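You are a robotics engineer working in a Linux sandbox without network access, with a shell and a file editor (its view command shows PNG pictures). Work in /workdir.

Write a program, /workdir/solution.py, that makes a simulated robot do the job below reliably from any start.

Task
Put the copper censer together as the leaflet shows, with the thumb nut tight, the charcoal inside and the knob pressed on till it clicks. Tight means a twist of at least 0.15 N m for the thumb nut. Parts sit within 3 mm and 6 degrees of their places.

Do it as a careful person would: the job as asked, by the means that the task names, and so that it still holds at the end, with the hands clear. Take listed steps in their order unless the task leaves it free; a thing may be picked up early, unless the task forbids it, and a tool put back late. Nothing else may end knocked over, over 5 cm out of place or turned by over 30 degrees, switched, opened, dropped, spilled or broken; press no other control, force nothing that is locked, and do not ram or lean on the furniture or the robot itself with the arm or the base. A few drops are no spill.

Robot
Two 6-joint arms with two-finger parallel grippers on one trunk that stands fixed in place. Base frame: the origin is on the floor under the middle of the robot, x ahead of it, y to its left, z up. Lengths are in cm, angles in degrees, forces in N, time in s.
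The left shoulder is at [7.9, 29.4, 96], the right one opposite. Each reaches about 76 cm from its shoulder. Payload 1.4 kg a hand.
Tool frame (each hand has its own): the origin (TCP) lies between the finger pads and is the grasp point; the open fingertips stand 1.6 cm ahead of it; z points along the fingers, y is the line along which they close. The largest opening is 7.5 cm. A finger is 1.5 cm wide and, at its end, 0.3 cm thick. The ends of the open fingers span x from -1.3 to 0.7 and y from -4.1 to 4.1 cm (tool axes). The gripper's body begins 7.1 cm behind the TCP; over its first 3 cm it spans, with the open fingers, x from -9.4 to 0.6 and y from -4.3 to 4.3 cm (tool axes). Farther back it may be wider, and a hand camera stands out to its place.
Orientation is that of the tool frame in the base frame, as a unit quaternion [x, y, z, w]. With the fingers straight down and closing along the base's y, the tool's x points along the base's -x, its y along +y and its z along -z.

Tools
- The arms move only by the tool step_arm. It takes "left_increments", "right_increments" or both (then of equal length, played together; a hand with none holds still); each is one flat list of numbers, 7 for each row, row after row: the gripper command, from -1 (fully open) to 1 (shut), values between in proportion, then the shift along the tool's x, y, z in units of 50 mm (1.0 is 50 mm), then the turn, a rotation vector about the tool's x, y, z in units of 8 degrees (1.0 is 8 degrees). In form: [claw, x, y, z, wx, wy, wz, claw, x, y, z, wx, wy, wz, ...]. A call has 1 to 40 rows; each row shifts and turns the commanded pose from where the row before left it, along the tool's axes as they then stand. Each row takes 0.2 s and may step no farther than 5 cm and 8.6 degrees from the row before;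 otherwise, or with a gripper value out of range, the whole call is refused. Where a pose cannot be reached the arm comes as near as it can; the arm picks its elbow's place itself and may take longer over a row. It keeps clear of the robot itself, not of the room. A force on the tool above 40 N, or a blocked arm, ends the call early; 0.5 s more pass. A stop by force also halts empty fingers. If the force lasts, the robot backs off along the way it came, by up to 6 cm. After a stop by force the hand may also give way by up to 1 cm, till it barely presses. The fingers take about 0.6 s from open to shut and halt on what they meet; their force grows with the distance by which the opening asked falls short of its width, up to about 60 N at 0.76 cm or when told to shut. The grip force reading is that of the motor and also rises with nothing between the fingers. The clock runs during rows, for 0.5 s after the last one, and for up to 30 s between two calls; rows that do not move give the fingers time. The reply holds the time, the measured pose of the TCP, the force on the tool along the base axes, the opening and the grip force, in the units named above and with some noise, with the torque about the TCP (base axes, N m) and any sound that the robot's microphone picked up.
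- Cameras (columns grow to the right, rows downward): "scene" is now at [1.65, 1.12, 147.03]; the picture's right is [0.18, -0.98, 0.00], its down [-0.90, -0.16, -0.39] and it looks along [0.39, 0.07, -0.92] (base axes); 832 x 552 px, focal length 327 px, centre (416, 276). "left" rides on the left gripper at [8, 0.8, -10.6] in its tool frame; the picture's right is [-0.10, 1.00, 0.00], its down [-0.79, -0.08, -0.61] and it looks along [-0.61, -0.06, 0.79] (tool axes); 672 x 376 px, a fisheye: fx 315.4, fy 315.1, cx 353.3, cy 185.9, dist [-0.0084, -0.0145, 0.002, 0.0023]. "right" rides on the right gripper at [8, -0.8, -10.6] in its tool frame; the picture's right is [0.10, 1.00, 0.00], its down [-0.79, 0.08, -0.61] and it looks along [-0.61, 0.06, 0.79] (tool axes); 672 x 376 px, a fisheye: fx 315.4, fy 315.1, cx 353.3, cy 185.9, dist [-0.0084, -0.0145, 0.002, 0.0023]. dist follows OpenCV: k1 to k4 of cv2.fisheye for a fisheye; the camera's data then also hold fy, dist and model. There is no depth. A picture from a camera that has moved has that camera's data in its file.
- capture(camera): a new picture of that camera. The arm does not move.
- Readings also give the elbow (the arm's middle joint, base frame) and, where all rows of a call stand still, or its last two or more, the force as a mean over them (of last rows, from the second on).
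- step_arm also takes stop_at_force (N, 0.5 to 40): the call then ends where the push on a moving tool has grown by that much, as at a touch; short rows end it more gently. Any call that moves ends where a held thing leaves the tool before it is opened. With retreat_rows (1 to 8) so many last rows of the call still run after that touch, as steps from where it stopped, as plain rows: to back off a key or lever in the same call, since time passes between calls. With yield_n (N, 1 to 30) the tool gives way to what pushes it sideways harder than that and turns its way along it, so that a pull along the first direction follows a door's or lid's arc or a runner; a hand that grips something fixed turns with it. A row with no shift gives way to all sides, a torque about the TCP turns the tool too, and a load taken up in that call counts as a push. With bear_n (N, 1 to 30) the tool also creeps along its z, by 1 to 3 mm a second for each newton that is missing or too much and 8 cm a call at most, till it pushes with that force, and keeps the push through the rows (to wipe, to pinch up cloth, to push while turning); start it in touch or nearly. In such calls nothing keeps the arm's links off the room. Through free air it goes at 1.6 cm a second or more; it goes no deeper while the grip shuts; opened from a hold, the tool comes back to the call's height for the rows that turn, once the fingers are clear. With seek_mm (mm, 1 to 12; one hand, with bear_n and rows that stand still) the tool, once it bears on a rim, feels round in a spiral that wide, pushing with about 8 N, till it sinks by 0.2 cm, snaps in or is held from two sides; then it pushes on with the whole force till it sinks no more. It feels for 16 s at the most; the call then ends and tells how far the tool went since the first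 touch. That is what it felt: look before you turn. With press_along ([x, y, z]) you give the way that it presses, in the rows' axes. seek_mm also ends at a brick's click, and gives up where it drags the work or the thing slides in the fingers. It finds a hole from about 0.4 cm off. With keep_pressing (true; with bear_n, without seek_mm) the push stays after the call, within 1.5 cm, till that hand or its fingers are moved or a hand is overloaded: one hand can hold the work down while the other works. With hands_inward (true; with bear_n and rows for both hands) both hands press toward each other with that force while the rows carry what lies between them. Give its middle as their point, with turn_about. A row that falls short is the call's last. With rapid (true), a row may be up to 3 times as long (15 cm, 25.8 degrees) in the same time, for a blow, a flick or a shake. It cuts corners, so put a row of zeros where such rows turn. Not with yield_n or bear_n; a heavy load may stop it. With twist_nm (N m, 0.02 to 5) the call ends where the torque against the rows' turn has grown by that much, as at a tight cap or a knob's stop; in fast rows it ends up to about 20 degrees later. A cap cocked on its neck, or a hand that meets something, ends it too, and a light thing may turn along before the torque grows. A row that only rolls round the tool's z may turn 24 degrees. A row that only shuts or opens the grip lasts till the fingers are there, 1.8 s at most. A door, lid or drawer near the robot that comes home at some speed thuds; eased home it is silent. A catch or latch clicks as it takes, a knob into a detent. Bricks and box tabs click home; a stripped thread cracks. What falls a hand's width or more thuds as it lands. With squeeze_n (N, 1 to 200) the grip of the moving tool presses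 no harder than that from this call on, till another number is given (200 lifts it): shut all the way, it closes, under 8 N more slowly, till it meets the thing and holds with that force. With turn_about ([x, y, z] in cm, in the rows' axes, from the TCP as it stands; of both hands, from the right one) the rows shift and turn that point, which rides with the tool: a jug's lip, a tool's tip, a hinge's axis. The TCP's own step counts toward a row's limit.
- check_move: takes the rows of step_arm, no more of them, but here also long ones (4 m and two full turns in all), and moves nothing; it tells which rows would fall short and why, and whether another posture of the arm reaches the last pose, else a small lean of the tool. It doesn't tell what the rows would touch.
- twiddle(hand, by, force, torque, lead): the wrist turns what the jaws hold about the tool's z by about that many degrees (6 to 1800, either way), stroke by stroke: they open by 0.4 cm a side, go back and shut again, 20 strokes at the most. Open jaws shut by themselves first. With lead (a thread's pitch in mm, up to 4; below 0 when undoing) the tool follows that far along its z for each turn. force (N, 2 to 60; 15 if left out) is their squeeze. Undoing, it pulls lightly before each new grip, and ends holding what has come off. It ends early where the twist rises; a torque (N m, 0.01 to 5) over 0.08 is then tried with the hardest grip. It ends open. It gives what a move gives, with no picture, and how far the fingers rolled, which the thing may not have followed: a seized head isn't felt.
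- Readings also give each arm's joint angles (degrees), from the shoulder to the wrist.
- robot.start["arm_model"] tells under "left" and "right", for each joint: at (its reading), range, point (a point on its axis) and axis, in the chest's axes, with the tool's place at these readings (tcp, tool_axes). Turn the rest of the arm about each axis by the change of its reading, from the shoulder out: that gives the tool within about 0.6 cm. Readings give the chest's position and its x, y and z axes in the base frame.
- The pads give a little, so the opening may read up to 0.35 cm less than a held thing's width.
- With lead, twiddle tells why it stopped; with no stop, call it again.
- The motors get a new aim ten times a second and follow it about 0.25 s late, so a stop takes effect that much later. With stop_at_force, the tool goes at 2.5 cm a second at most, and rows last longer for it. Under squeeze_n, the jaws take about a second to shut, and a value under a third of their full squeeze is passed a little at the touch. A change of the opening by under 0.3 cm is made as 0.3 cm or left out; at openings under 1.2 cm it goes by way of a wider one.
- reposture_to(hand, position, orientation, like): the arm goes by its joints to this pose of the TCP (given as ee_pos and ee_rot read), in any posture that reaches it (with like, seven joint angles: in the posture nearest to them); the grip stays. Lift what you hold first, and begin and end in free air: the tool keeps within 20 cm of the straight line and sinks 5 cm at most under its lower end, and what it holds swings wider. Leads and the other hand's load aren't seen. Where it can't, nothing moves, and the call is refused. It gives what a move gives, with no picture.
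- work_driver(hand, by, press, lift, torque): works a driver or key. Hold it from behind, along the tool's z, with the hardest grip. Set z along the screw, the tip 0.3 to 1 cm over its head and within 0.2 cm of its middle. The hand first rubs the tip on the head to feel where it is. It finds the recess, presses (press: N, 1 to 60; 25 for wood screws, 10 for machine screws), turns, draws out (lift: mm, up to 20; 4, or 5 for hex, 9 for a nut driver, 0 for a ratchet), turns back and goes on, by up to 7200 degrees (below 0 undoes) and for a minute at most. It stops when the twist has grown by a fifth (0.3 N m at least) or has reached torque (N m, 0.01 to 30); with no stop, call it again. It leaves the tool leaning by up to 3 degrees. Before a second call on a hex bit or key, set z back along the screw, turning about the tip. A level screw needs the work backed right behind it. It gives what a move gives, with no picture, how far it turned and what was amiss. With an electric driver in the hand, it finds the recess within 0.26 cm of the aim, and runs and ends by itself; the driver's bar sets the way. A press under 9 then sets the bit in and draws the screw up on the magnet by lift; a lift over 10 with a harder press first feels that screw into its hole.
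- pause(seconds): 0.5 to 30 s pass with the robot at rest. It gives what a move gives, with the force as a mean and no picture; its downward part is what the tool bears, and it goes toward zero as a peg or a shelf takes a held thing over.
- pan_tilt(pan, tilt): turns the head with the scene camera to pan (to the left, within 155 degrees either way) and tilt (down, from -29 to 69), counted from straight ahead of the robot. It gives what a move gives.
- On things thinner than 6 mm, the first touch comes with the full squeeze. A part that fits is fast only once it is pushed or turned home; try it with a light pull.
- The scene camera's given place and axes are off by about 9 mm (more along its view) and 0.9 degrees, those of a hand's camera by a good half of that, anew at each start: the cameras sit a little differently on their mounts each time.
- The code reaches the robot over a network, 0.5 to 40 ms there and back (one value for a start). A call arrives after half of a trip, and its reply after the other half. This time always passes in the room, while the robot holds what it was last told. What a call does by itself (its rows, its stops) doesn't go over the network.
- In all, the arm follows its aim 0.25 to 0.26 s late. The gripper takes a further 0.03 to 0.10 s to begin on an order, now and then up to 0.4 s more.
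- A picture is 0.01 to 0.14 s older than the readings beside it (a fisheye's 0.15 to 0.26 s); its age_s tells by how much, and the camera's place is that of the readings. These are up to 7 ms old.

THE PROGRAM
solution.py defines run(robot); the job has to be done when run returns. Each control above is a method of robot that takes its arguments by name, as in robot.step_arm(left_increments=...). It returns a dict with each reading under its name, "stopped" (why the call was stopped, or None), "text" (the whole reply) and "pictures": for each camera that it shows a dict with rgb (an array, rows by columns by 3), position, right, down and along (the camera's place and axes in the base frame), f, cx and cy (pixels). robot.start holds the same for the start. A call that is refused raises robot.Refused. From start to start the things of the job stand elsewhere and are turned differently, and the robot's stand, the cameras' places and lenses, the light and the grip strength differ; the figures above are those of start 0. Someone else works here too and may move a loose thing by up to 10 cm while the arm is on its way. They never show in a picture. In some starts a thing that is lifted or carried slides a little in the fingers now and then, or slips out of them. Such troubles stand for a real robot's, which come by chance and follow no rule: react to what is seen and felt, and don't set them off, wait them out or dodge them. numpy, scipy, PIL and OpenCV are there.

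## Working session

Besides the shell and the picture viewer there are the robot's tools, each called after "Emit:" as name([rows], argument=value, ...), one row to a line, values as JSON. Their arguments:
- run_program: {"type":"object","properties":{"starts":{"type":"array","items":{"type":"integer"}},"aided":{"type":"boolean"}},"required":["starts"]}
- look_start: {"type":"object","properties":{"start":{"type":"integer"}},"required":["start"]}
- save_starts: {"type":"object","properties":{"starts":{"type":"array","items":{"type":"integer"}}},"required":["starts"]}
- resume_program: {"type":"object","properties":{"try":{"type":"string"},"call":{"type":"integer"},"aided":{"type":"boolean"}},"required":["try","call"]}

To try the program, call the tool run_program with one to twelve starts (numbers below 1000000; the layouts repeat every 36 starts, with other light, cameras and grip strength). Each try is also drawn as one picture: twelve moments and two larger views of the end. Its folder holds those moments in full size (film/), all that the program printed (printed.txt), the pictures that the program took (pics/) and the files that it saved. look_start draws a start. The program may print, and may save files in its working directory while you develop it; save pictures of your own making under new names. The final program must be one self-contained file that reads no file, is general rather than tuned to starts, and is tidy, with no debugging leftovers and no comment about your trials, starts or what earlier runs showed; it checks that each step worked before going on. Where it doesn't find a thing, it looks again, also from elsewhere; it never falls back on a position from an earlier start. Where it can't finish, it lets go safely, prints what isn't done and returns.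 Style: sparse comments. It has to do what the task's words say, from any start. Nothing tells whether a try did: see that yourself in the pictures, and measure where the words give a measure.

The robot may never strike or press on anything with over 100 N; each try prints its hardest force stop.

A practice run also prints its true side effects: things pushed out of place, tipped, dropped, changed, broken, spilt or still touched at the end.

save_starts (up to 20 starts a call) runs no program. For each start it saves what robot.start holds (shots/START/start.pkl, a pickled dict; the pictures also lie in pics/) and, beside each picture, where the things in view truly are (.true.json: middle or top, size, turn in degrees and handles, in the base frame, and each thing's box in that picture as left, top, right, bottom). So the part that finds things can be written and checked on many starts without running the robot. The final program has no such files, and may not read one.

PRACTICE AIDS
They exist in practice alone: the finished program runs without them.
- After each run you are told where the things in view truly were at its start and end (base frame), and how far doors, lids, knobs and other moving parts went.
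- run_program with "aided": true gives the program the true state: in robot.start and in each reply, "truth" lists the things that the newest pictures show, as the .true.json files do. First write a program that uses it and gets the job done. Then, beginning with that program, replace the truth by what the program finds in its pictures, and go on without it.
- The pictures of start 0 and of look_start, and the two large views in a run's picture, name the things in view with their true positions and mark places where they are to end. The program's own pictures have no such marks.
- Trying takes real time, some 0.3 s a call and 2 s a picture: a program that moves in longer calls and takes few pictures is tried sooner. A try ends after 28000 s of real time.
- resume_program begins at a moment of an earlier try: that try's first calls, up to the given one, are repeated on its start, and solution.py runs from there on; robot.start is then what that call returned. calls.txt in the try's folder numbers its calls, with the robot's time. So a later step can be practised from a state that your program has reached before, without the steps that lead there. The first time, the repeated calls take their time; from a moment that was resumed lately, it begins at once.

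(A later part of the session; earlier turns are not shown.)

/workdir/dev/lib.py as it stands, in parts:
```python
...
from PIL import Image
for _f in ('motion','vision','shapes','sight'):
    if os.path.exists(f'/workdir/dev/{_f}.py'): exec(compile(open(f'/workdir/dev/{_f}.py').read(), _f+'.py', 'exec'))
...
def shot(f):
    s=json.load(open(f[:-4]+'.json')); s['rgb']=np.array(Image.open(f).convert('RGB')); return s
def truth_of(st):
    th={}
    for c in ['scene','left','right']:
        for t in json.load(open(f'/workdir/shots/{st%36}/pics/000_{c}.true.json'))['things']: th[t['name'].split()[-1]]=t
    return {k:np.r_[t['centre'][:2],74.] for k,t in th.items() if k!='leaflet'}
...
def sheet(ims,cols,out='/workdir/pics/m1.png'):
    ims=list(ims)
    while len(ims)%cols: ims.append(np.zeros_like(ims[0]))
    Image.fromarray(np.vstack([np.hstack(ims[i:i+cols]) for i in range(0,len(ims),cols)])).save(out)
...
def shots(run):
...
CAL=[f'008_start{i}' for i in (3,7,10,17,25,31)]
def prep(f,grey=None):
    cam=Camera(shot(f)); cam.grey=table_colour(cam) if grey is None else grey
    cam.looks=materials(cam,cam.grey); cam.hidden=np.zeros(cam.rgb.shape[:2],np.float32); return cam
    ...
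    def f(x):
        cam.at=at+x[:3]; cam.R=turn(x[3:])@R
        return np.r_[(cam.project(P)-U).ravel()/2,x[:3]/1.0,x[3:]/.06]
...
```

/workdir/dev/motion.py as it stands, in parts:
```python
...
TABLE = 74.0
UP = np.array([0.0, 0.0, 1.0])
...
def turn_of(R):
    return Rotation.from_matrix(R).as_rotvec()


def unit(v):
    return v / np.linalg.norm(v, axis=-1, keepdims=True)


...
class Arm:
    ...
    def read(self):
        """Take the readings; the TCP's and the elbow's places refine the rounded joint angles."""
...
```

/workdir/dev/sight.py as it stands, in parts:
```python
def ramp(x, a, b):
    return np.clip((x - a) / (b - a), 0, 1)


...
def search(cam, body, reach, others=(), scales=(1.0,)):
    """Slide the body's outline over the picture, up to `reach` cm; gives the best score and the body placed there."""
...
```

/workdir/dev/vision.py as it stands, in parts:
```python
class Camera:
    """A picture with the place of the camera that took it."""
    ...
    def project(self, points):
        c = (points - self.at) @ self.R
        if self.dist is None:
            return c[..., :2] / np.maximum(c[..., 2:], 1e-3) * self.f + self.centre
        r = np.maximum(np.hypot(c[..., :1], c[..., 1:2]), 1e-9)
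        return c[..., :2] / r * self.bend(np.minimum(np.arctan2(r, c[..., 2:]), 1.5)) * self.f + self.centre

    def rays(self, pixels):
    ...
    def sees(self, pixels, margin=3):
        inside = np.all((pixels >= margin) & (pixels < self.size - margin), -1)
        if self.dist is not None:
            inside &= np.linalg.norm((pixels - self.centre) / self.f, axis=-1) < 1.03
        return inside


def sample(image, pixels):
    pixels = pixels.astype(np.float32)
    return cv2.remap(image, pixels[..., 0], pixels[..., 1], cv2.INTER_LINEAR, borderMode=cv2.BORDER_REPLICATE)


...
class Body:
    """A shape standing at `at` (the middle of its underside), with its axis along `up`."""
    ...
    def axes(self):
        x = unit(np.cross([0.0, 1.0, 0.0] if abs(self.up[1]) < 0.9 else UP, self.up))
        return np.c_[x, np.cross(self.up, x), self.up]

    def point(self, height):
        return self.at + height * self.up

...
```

```bash
cd /workdir
cat > dev/fingers.py <<'E'


FINGER = np.array([[0.7, 0.18, 1.6], [0.7, 0.62, -1.0], [0.7, 2.35, -5.3],
                   [-0.3, 0.0, 1.55], [-2.8, 0.0, -1.0], [-7.2, 0.1, -5.3]])


def finger_corners(side, width):
    """The outer edge on the camera's side, then the inner edge on the far side; from the tip up, in tool axes."""
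    return (FINGER + [0, width / 2, 0]) * [1, side, 1]


def find_mount(cam, p, R, width):
    """How far the camera sits from its stated place (tool axes), from the fingers' outline; with the contrast found."""
    points, normals = [], []
    for side in (1, -1):
        v = finger_corners(side, width) @ R.T + p
        middle = cam.project(v[[1, 4]]).mean(0)
        for a, b in ((v[0], v[1]), (v[1], (v[1] + v[2]) / 2), (v[3] * 0.7 + v[4] * 0.3, v[4])):
            line = a + np.linspace(0.05, 0.95, 10)[:, None] * (b - a)
            across = unit(cam.project(b) - cam.project(a))[::-1] * [1, -1]
            points.append(line)
            normals.append(np.tile(across * np.sign(across @ (cam.project(line[5]) - middle)), (10, 1)))
    points, normals = np.vstack(points), np.vstack(normals)
    grey = cv2.GaussianBlur(cam.rgb.mean(2), (0, 0), 0.6)
    best, score = np.zeros(3), 0.0
    for step, n, band in ((0.15, 10, 3.0), (0.05, 7, 1.5), (0.02, 5, 1.0)):
        k = np.arange(-n, n + 1) * step
        shifts = best + np.stack(np.meshgrid(k, k, k), -1).reshape(-1, 3)
        uv = cam.project(points - (shifts @ R.T)[:, None])
        inner, outer = sample(grey, uv - band * normals), sample(grey, uv + band * normals)
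        contrast = ((outer - inner) / (outer + inner + 10)).mean(1)
        best, score = shifts[contrast.argmax()], max(score, contrast.max())
    return best, score


def finger_mask(cam, p, R, width):
    mask = np.zeros(cam.rgb.shape[:2], np.uint8)
    u = np.linspace(0, 1, 8)[:, None]
    for side in (1, -1):
        v = finger_corners(side, width)
        v = np.vstack([v, v[:3] * [1, 0, 1] + [0, side * width / 2, 0]]).reshape(3, 3, 3)
        for a, b in zip(u[:-1], u[1:]):
            for k in (0, 1):
                piece = np.vstack([v[:, k] + t * (v[:, k + 1] - v[:, k]) for t in (a, b)])
                cv2.fillConvexPoly(mask, cv2.convexHull(np.int32(cam.project(piece @ R.T + p).round())), 1)
    y = np.linspace(-1, 1, 15) * (width / 2 + 3)
    body = np.r_[np.c_[0.7 + 0 * y, y, -4.9 + 0 * y], np.c_[0.7 + 0 * y, -y, -14 + 0 * y]]
    cv2.fillPoly(mask, [np.int32(cam.project(body @ R.T + p))], 1)
    return cv2.dilate(mask, cv2.getStructuringElement(cv2.MORPH_ELLIPSE, (7, 7))).astype(np.float32)
E
sed -i "s/('motion','vision','shapes','sight')/('motion','vision','shapes','sight','fingers')/" dev/lib.py
cat > /tmp/a.py <<'E'
exec(open('/workdir/dev/lib.py').read())
import time
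out=[];ims=[];nom=[]
for st in range(36):
    s=pickle.load(open(f'shots/{st}/start.pkl','rb'))
    for h in ('left','right'):
        c=Camera(s['pictures'][h]); R=Rotation.from_quat(s[h+'_ee_rot']).as_matrix(); p=np.array(s[h+'_ee_pos'])
        nom.append(np.r_[(c.at-p)@R,np.degrees(turn_of(R.T@c.R))])
        t=time.time(); d,sc=find_mount(c,p,R,7.5); out.append(np.r_[d,sc]); c.at=c.at+R@d
        if st<3:
            m=finger_mask(c,p,R,7.5); im=(255*(c.rgb/255)**.6).astype(np.uint8); im[cv2.Canny((m*255).astype(np.uint8),50,100)>0]=(255,0,0); ims.append(im[::-1,::-1])
out=np.array(out); print(time.time()-t); print(out.T.round(2)); ok=out[:,3]>.2; print(out[ok].mean(0),out[ok].std(0),ok.sum())
nom=np.array(nom); print(nom[::2].mean(0).round(3),nom[1::2].mean(0).round(3),nom[::2].std(0))
sheet(ims,2)
P,D=pickle.load(open('dev/fing.pkl','rb'))
for i,st in enumerate((3,7,10,17,25,31)):
    for j in (0,1): print(st,j,out[2*st+j],out[2*st+j,:3]-D[2*i+j,:3])
c=Camera(shot('start0/pics/000_scene.png'))
for z in (85,89.3):
    r=c.rays(np.array([[207,332.],[680,380],[704,548],[160,435],[262,370],[620,425]])); print(z,(c.at+r*((z-c.at[2])/r[:,2:]))[:,:2].ravel())
E
python3 /tmp/a.py
```

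```text
0.11085820198059082
[[-0.13 -0.83 -0.7  -0.28 -0.78 -0.62  0.25 -0.08  0.35 -0.22 -0.6   0.    0.33 -0.35 -0.62 -0.25 -0.88  0.53  0.02  0.47 -0.3   0.18 -0.48  0.25 -0.47 -0.1   0.07
   0.07 -0.2  -0.13 -0.16  0.47 -1.28  0.27 -0.1  -0.4   0.6  -0.4  -0.62 -0.08  0.6  -0.48 -0.62  0.08 -0.1  -0.48 -0.6   0.9  -0.52 -0.36 -1.1   0.3  -0.03 -0.93
  -0.26  0.44 -0.27 -0.32 -0.19 -0.07 -0.35  0.43 -0.07  0.3   0.27 -0.25 -0.68 -1.08 -0.55  0.9   0.05  0.42]
 [-0.25  0.   -0.07  0.05 -0.38 -0.18  0.08 -0.15  0.38 -0.08 -0.07  0.05  0.55 -0.07 -0.1   0.32  0.22  0.2  -0.3   0.03 -0.4  -0.48  0.35  0.38  0.25 -0.15 -0.12
  -0.32 -0.02 -0.3   0.25 -0.78 -0.27 -0.07  0.55 -0.25  0.47 -0.18 -0.73  0.17 -0.1   0.35  0.27 -0.23  0.33 -0.1   0.45 -0.2  -0.12  0.83  0.2   0.22 -0.23  0.3
  -0.08 -0.07  0.15  0.05 -0.32 -0.25 -0.5   0.22  0.25 -0.42  0.45  0.18 -0.55  0.52 -0.15 -0.22 -0.7  -0.27]
 [ 0.71  0.99  0.63  0.26  1.22  0.53 -1.06  0.6   0.27 -0.14 -0.28 -0.2   0.24  0.36  0.25  0.07  1.21  0.25  0.26 -0.25  0.39 -0.65  1.46  0.33  0.41  0.    0.39
   0.73  0.39 -0.16  0.4   0.03  0.69 -0.13  0.24  0.29  0.    0.4   0.7   0.4  -0.5   1.66  0.73  0.08  0.59  0.43  0.24 -0.58  0.26  0.15  0.55  0.42 -0.27  0.53
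  -0.13 -0.18  0.41  0.74  0.3   0.11  0.08  0.57  0.38 -0.6  -0.14  1.02  0.13  0.79  0.92  0.1   0.72  0.29]
 [ 0.44  0.31  0.43  0.44  0.4   0.39  0.5   0.4   0.49  0.42  0.37  0.35  0.35  0.43  0.23  0.4   0.46  0.45  0.54  0.39  0.48  0.38  0.45  0.42  0.38  0.4   0.35
   0.43  0.44  0.43  0.37  0.47  0.38  0.32  0.47  0.43  0.35  0.43  0.44  0.39  0.37  0.42  0.28  0.36  0.5   0.48  0.39  0.45  0.39  0.43  0.36  0.47  0.52  0.41
   0.42  0.42  0.38  0.4   0.39  0.42  0.41  0.48  0.49  0.4   0.42  0.41  0.39  0.4   0.41  0.39  0.54  0.35]]
[-0.16 -0.02  0.31  0.41] [0.46 0.33 0.48 0.05] 72
[  7.96   0.78 -10.6  -28.46 -31.34  91.77] [  7.96  -0.78 -10.67 -30.57 -27.72  81.08] [0.05 0.06 0.02 0.08 0.06 0.06]
3 0 [ 0.25  0.08 -1.06  0.5 ] [-0.33  0.   -0.18]
3 1 [-0.08 -0.15  0.6   0.4 ] [-0.4  -0.17 -0.09]
7 0 [-0.62 -0.1   0.25  0.23] [-0.4  -0.06 -0.22]
7 1 [-0.25  0.32  0.07  0.4 ] [-0.4  -0.07 -0.25]
10 0 [-0.3  -0.4   0.39  0.48] [-0.43  0.   -0.23]
10 1 [ 0.18 -0.48 -0.65  0.38] [-0.55 -0.07 -0.08]
17 0 [-0.1   0.55  0.24  0.47] [-0.31  0.05  0.03]
17 1 [-0.4  -0.25  0.29  0.43] [-0.42 -0.08 -0.12]
25 0 [-1.1   0.2   0.55  0.36] [-0.36  0.01 -0.09]
25 1 [0.3  0.22 0.42 0.47] [-0.24  0.1  -0.19]
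31 0 [-0.07  0.25  0.38  0.49] [-0.51  0.08 -0.07]
31 1 [ 0.3  -0.42 -0.6   0.4 ] [-0.52  0.06 -0.11]
85 [  9.23  43.28  16.02 -45.01  -8.79 -45.24  -8.94  43.63   4.35  30.34   6.47 -33.79]
89.3 [  8.7   40.36  15.03 -41.81  -8.07 -42.03  -8.21  40.69   4.17  28.32   6.13 -31.37]
```

View /workdir/pics/m1.png

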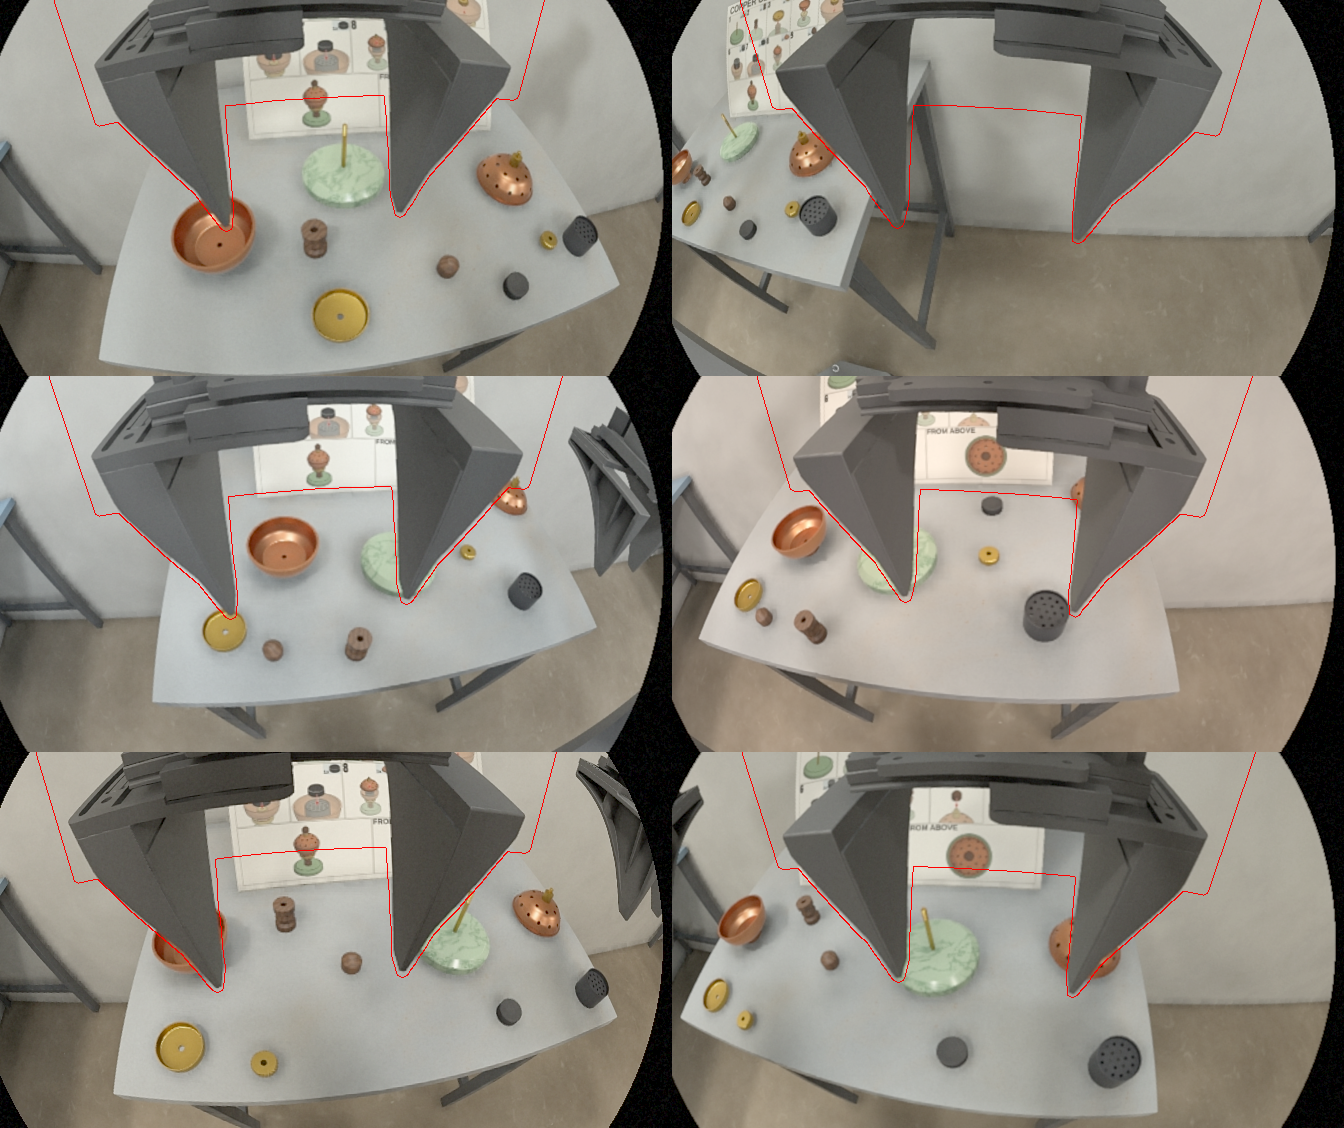

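```bash
cd /workdir; python3 - <<'E'
s=open('dev/fingers.py').read()
s=s.replace("""FINGER = np.array([[0.7, 0.18, 1.6], [0.7, 0.62, -1.0], [0.7, 2.35, -5.3],
                   [-0.3, 0.0, 1.55], [-2.8, 0.0, -1.0], [-7.2, 0.1, -5.3]])""","""FINGER = np.array([[0.86, 0.18, 1.3], [0.86, 0.62, -1.3], [0.86, 2.35, -5.6],
                   [-0.14, 0.0, 1.25], [-2.64, 0.0, -1.3], [-7.04, 0.1, -5.6]])""")
s=s.replace("np.c_[0.7 + 0 * y, y, -4.9 + 0 * y]","np.c_[0.7 + 0 * y, y, -6.2 + 0 * y]")
s=s.replace("for k in (0, 1):\n                piece = np.vstack([v[:, k] + t * (v[:, k + 1] - v[:, k]) for t in (a, b)])","for k, stretch in ((0, 1.0), (1, 1.3)):\n                piece = np.vstack([v[:, k] + stretch * t * (v[:, k + 1] - v[:, k]) for t in (a, b)])")
open('dev/fingers.py','w').write(s)
E
cat > dev/survey.py <<'E'


def on_level(cam, point, z):
    """Where the ray through a point meets the level z."""
    return cam.at + (point - cam.at) * (z - cam.at[2]) / (point[2] - cam.at[2])


def table_around(cam, body):
    """The share of the ring round a body that shows the table."""
    angle = np.linspace(0, 2 * np.pi, 24, endpoint=False)
    ring = np.c_[np.cos(angle), np.sin(angle), 0 * angle]
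    rings = np.stack([body.at + ring * (body.shape.radius + gap) for gap in (1.2, 2.2)])
    free = np.isinf(body.hit(cam.at, unit(rings.reshape(-1, 3) - cam.at))[0])
    return float(sample(cam.looks['table'], cam.project(rings)).ravel()[free].mean())


def candidates(cam, shape):
    """Places on the table where the picture shows something like this shape, with their scores."""
    found = []
    grid = np.stack(np.meshgrid(np.arange(-4, 4.1, 0.5), np.arange(-4, 4.1, 0.5), [shape.height / 2]), -1)
    for x in np.arange(25, 78, 7.0):
        for y in np.arange(-56, 57, 7.0):
            body = Body(shape, [x, y, TABLE])
            uv = cam.project(body.at + grid[:, :, 0])
            if (sample(cam.looks[shape.stuff[0]], uv) * cam.sees(uv)).sum() < 4:
                continue
            for reach in (4.0, 0.8):
                score, body = search(cam, body, reach, scales=(1.0,) if reach > 1 else (0.95, 1.05))
                half = UP * shape.height / 2
                body = Body(shape, on_level(cam, body.at + half, TABLE + half[2]) - half)
            if score > 0.25:
                found.append((score * ramp(table_around(cam, body), 0.1, 0.45), body))
    return found
E
sed -i "s/'fingers')/'fingers','survey')/" dev/lib.py
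cat > /tmp/a.py <<'E'
exec(open('/workdir/dev/lib.py').read())
import time
for run in CAL:
    l=shots(run)[0]; cam=prep(l['file']); T=truth_of(int(run.split('start')[1])); t=time.time(); out=[]
    for n,sh in SHAPES.items():
        F=candidates(cam,sh); best={}
        for s,b in F:
            k=min(T,key=lambda k:np.linalg.norm(T[k]-b.at)); k=k if np.linalg.norm(T[k]-b.at)<3 else 'xx'
            if s>best.get(k,(0,))[0]: best[k]=(s,b)
        out.append(n+': '+' '.join(f"{k if k!=n else '*'}{v[0]:.2f}" for k,v in sorted(best.items(),key=lambda kv:-kv[1][0])))
    print(run,round(cam.f[0]),round(time.time()-t,1),' | '.join(out))
E
python3 /tmp/a.py
```

```text
008_start3 319 1.0 foot: *0.73 | stem: *0.96 knob0.52 xx0.35 | dish: *0.89 | bowl: *1.00 xx0.98 | nut: *0.91 dish0.48 lid0.06 | pan: *1.00 xx0.45 disc0.28 | disc: *1.00 xx0.56 pan0.46 | lid: *0.97 bowl0.79 xx0.44 | knob: *0.99 stem0.83 xx0.36 lid0.16
008_start7 354 1.4 foot: *0.71 | stem: *1.00 knob0.50 xx0.31 | dish: *0.91 | bowl: *1.00 xx1.00 lid0.26 | nut: *0.92 xx0.52 dish0.48 lid0.05 | pan: *1.00 xx0.42 disc0.26 | disc: *1.00 pan0.50 xx0.48 | lid: *0.98 bowl0.81 xx0.29 | knob: *0.99 stem0.80 xx0.41 lid0.28
008_start10 421 1.6 foot: *0.75 | stem: *0.99 knob0.50 xx0.32 lid0.27 | dish: *0.92 | bowl: *1.00 lid0.97 xx0.43 | nut: *0.95 xx0.46 dish0.46 | pan: *1.00 disc0.26 xx0.26 | disc: *1.00 pan0.45 xx0.44 | lid: *0.95 xx0.80 | knob: *0.99 xx0.77 bowl0.27
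008_start17 396 1.7 foot: *0.74 | stem: *1.00 knob0.52 xx0.40 lid0.34 | dish: *0.87 | bowl: *1.00 lid0.97 xx0.40 | nut: *0.98 dish0.44 xx0.22 | pan: *1.00 disc0.30 xx0.24 | disc: *1.00 xx0.44 pan0.44 | lid: *0.96 xx0.81 | knob: *0.98 stem0.81 xx0.69 lid0.33
008_start25 402 1.6 foot: *0.71 xx0.36 | stem: *0.97 knob0.51 xx0.33 | dish: *0.93 | bowl: *1.00 xx0.98 | nut: *0.95 dish0.45 xx0.45 foot0.10 lid0.04 | pan: *1.00 disc0.27 xx0.27 | disc: *0.99 xx0.43 pan0.42 | lid: *0.98 bowl0.81 xx0.26 | knob: *1.00 stem0.78 xx0.29
008_start31 315 1.7 foot: *0.70 | stem: *0.96 knob0.48 xx0.38 | dish: *0.93 | bowl: *1.00 xx1.00 lid0.96 | nut: *0.96 dish0.52 xx0.10 | pan: *0.98 disc0.30 xx0.14 | disc: *1.00 pan0.48 bowl0.34 xx0.28 | lid: *0.95 xx0.75 | knob: *0.99 xx0.74 stem0.74 bowl0.30 lid0.28
```

```bash
cd /workdir; cat > /tmp/a.py <<'E'
exec(open('/workdir/dev/lib.py').read())
for st in range(36):
    th={}
    for c in ['scene','left','right']:
        for t in json.load(open(f'/workdir/shots/{st}/pics/000_{c}.true.json'))['things']: th[t['name'].split()[-1]]=t
    lf=th.pop('leaflet',None); T=truth_of(st)
    gaps=[np.linalg.norm(T[a]-T[b])-SHAPES[a].radius-SHAPES[b].radius for a in T for b in T if a<b]
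    yaw=np.radians(lf['yaw']); c=np.array(lf['centre'][:2]); 
    if st<2: print(lf)
    n=np.array([np.cos(yaw),np.sin(yaw)]); 
    if abs(n[0])<abs(n[1]): n=np.array([-n[1],n[0]])
    n*=np.sign(n[0]); depth=min(lf['size'][:2])
    d={k:((c-T[k][:2])@n-depth/2-SHAPES[k].radius) for k in T if abs((c-T[k][:2])@[-n[1],n[0]])<25}
    k=min(d,key=d.get)
    rad={k:min(np.hypot(v[0]-6,v[1]-30),np.hypot(v[0]-6,v[1]+30)) for k,v in T.items()}
    print(st,len(T),'gap %.1f'%min(gaps),'leaf',c,lf['yaw'],'near %s %.1f'%(k,d[k]),'minx %.0f'%min(T[k][0]-SHAPES[k].radius for k in T),'foot',T['foot'][:2],' '.join('%s%.0f'%(k[:2],r) for k,r in rad.items() if r>50))
E
python3 /tmp/a.py
```

```text
{'name': 'leaflet', 'centre': [74.5, 7.3, 87.3], 'size': [42.0, 19.3, 26.5], 'yaw': -91.0, 'tilt': 0, 'foot_top_z': [74.0, 100.5], 'box': [482, 246, 643, 413]}
0 9 gap 2.3 leaf [74.5  7.3] -91.0 near foot 3.8 minx 33 foot [55.6 14.9] fo52 li50Traceback (most recent call last):
  File "/tmp/a.py", line 8, in <module>
    yaw=np.radians(lf['yaw']); c=np.array(lf['centre'][:2]);
                   ~~^^^^^^^
TypeError: 'NoneType' object is not subscriptable
```

```bash
cd /workdir; sed -i "s/    lf=th.pop('leaflet',None); T=truth_of(st)/    lf=th.pop('leaflet',None) or dict(yaw=-90,centre=[999,0],size=[42,19]); T=truth_of(st)/; s/k=min(d,key=d.get)/d['-']=999; k=min(d,key=d.get)/" /tmp/a.py; python3 /tmp/a.py
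```

```text
{'name': 'leaflet', 'centre': [74.5, 7.3, 87.3], 'size': [42.0, 19.3, 26.5], 'yaw': -91.0, 'tilt': 0, 'foot_top_z': [74.0, 100.5], 'box': [482, 246, 643, 413]}
0 9 gap 2.3 leaf [74.5  7.3] -91.0 near foot 3.8 minx 33 foot [55.6 14.9] fo52 li50
{'yaw': -90, 'centre': [999, 0], 'size': [42, 19]}
1 9 gap 3.0 leaf [999   0] -90 near disc 929.2 minx 34 foot [47.8  1.7] fo50 di56 li56
2 9 gap 5.0 leaf [71.2 -3.7] -88.0 near stem 6.2 minx 33 foot [ 48.2 -11.9] st52
3 9 gap 3.2 leaf [67.7 -0.2] -91.0 near bowl 2.0 minx 27 foot [ 36.1 -10.6] bo52 di51 kn53
4 9 gap 4.7 leaf [72.7  0. ] -88.0 near foot 3.1 minx 34 foot [54.3  2.7] fo55 nu52
5 9 gap 4.4 leaf [999   0] -90 near bowl 927.7 minx 34 foot [52.  -3.7] fo53 st51 bo51 pa51
6 9 gap 4.3 leaf [999   0] -90 near bowl 921.5 minx 37 foot [50.1 -5.1] fo51 bo58
7 9 gap 3.0 leaf [999   0] -90 near pan 921.9 minx 44 foot [ 56.4 -22.4] fo51 bo61 pa65 kn52
8 9 gap 3.2 leaf [69.5 -5.9] -90.0 near foot 3.0 minx 30 foot [51.3 -1.2] fo54
9 9 gap 3.8 leaf [68.7 -2.4] -87.0 near foot 2.9 minx 25 foot [49.9 10.2] 
10 9 gap 4.3 leaf [999   0] -90 near bowl 924.5 minx 41 foot [ 46.2 -14.4] bo56 li61 kn52
11 9 gap 5.6 leaf [999   0] -90 near lid 919.3 minx 38 foot [53.3  6.6] fo53 bo51 pa50 li60
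12 9 gap 3.6 leaf [73.7  1. ] -89.0 near foot 4.0 minx 34 foot [54.4  3.5] fo55 st50 bo55 li50
13 9 gap 3.2 leaf [72.2  9.7] -91.0 near disc 3.6 minx 33 foot [48.5 12.6] di58 li51 kn52
14 9 gap 4.3 leaf [68.4 16.5] -92.0 near foot 2.6 minx 34 foot [50.2  6.7] pa59 nu51
15 9 gap 2.2 leaf [999   0] -90 near nut 932.6 minx 32 foot [50.3  1.1] fo53 st50 li58 nu52
16 9 gap 4.5 leaf [999   0] -90 near lid 922.5 minx 37 foot [59.1 -6.9] fo58 bo51 li56 kn52
17 9 gap 3.4 leaf [69.7  7.4] -89.0 near stem 3.0 minx 26 foot [51.2 -1.7] fo53 st51
18 9 gap 3.7 leaf [999   0] -90 near pan 930.8 minx 32 foot [50.5  9.8] pa51
19 9 gap 2.8 leaf [71.2  7.7] -89.0 near foot 3.7 minx 31 foot [52.5 -8.2] fo51 nu54 kn52
20 9 gap 3.0 leaf [999   0] -90 near foot 930.7 minx 35 foot [53.2 22.7] bo51
21 9 gap 2.2 leaf [999   0] -90 near knob 929.9 minx 35 foot [ 48.  -12.1] bo52 li50 kn55
22 9 gap 3.9 leaf [66.9 -6.4] -89.0 near foot 4.3 minx 28 foot [47.4 -9.1] 
23 9 gap 2.9 leaf [999   0] -90 near bowl 927.8 minx 36 foot [47.9  3.9] bo51 nu51
24 9 gap 4.9 leaf [999   0] -90 near lid 925.2 minx 41 foot [46.5  0.6] fo50 st50 bo54 di62 li54 nu62
25 9 gap 2.6 leaf [63.4  3. ] -90.0 near foot 1.6 minx 26 foot [46.6  6.5] 
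26 9 gap 3.7 leaf [999   0] -90 near nut 925.3 minx 39 foot [49.7 -4.4] fo51 bo57 li55 nu59
27 9 gap 4.0 leaf [999   0] -90 near lid 928.7 minx 31 foot [54.   9.5] fo52 st51 di51 li56
28 9 gap 2.2 leaf [999   0] -90 near pan 924.8 minx 40 foot [45.5  3. ] bo53 pa63 di53 kn60
29 9 gap 4.0 leaf [999   0] -90 near stem 918.7 minx 39 foot [46.9 -4.2] st64 bo52 pa56
30 9 gap 4.6 leaf [999   0] -90 near foot 927.8 minx 32 foot [ 56.1 -13.2] fo53 bo55
31 9 gap 2.8 leaf [999   0] -90 near lid 918.0 minx 44 foot [50.6  2.7] fo52 bo59 di50 li64 kn64
32 9 gap 2.7 leaf [999   0] -90 near bowl 927.5 minx 33 foot [49.3 -2.3] fo51 bo53
33 9 gap 3.5 leaf [999   0] -90 near disc 927.9 minx 39 foot [47.2  9. ] st60 bo54 pa52 di59 nu56
34 9 gap 3.0 leaf [999   0] -90 near stem 925.7 minx 39 foot [ 44.4 -10.3] st58 bo59 pa53
35 9 gap 3.4 leaf [66.6  3.3] -90.0 near foot 2.5 minx 29 foot [48.9  6.9] 
```

```bash
cd /workdir; cat > /tmp/a.py <<'E'
exec(open('/workdir/dev/lib.py').read())
ims=[]
g=np.stack(np.meshgrid(np.arange(85,19,-.25),np.arange(60,-60,-.25),[74.],indexing='ij'),-1)[:,:,0]
for run in CAL:
    l=shots(run)[0]; cam=prep(l['file']); uv=cam.project(g)
    ims.append(np.clip(sample(cam.rgb,uv),0,255).astype(np.uint8)); m=sample(cam.looks['table'],uv)
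    ims.append(np.dstack([m*255]*3).astype(np.uint8))
    c=np.log((cam.rgb+4)/(cam.grey+4)); 
    lf=[t for t in l['reply']['truth'] if t['name']=='leaflet']
    print(run,cam.grey,lf and lf[0]['centre'])
sheet(ims,2)
E
python3 /tmp/a.py
```

```text
008_start3 [151.49 151.68 147.7 ] []
008_start7 [114.45 115.04 111.9 ] []
008_start10 [141.05 145.17 144.77] []
008_start17 [164.31 166.97 156.65] []
008_start25 [123.43 124.43 120.56] []
008_start31 [125.46 131.1  129.05] []
```

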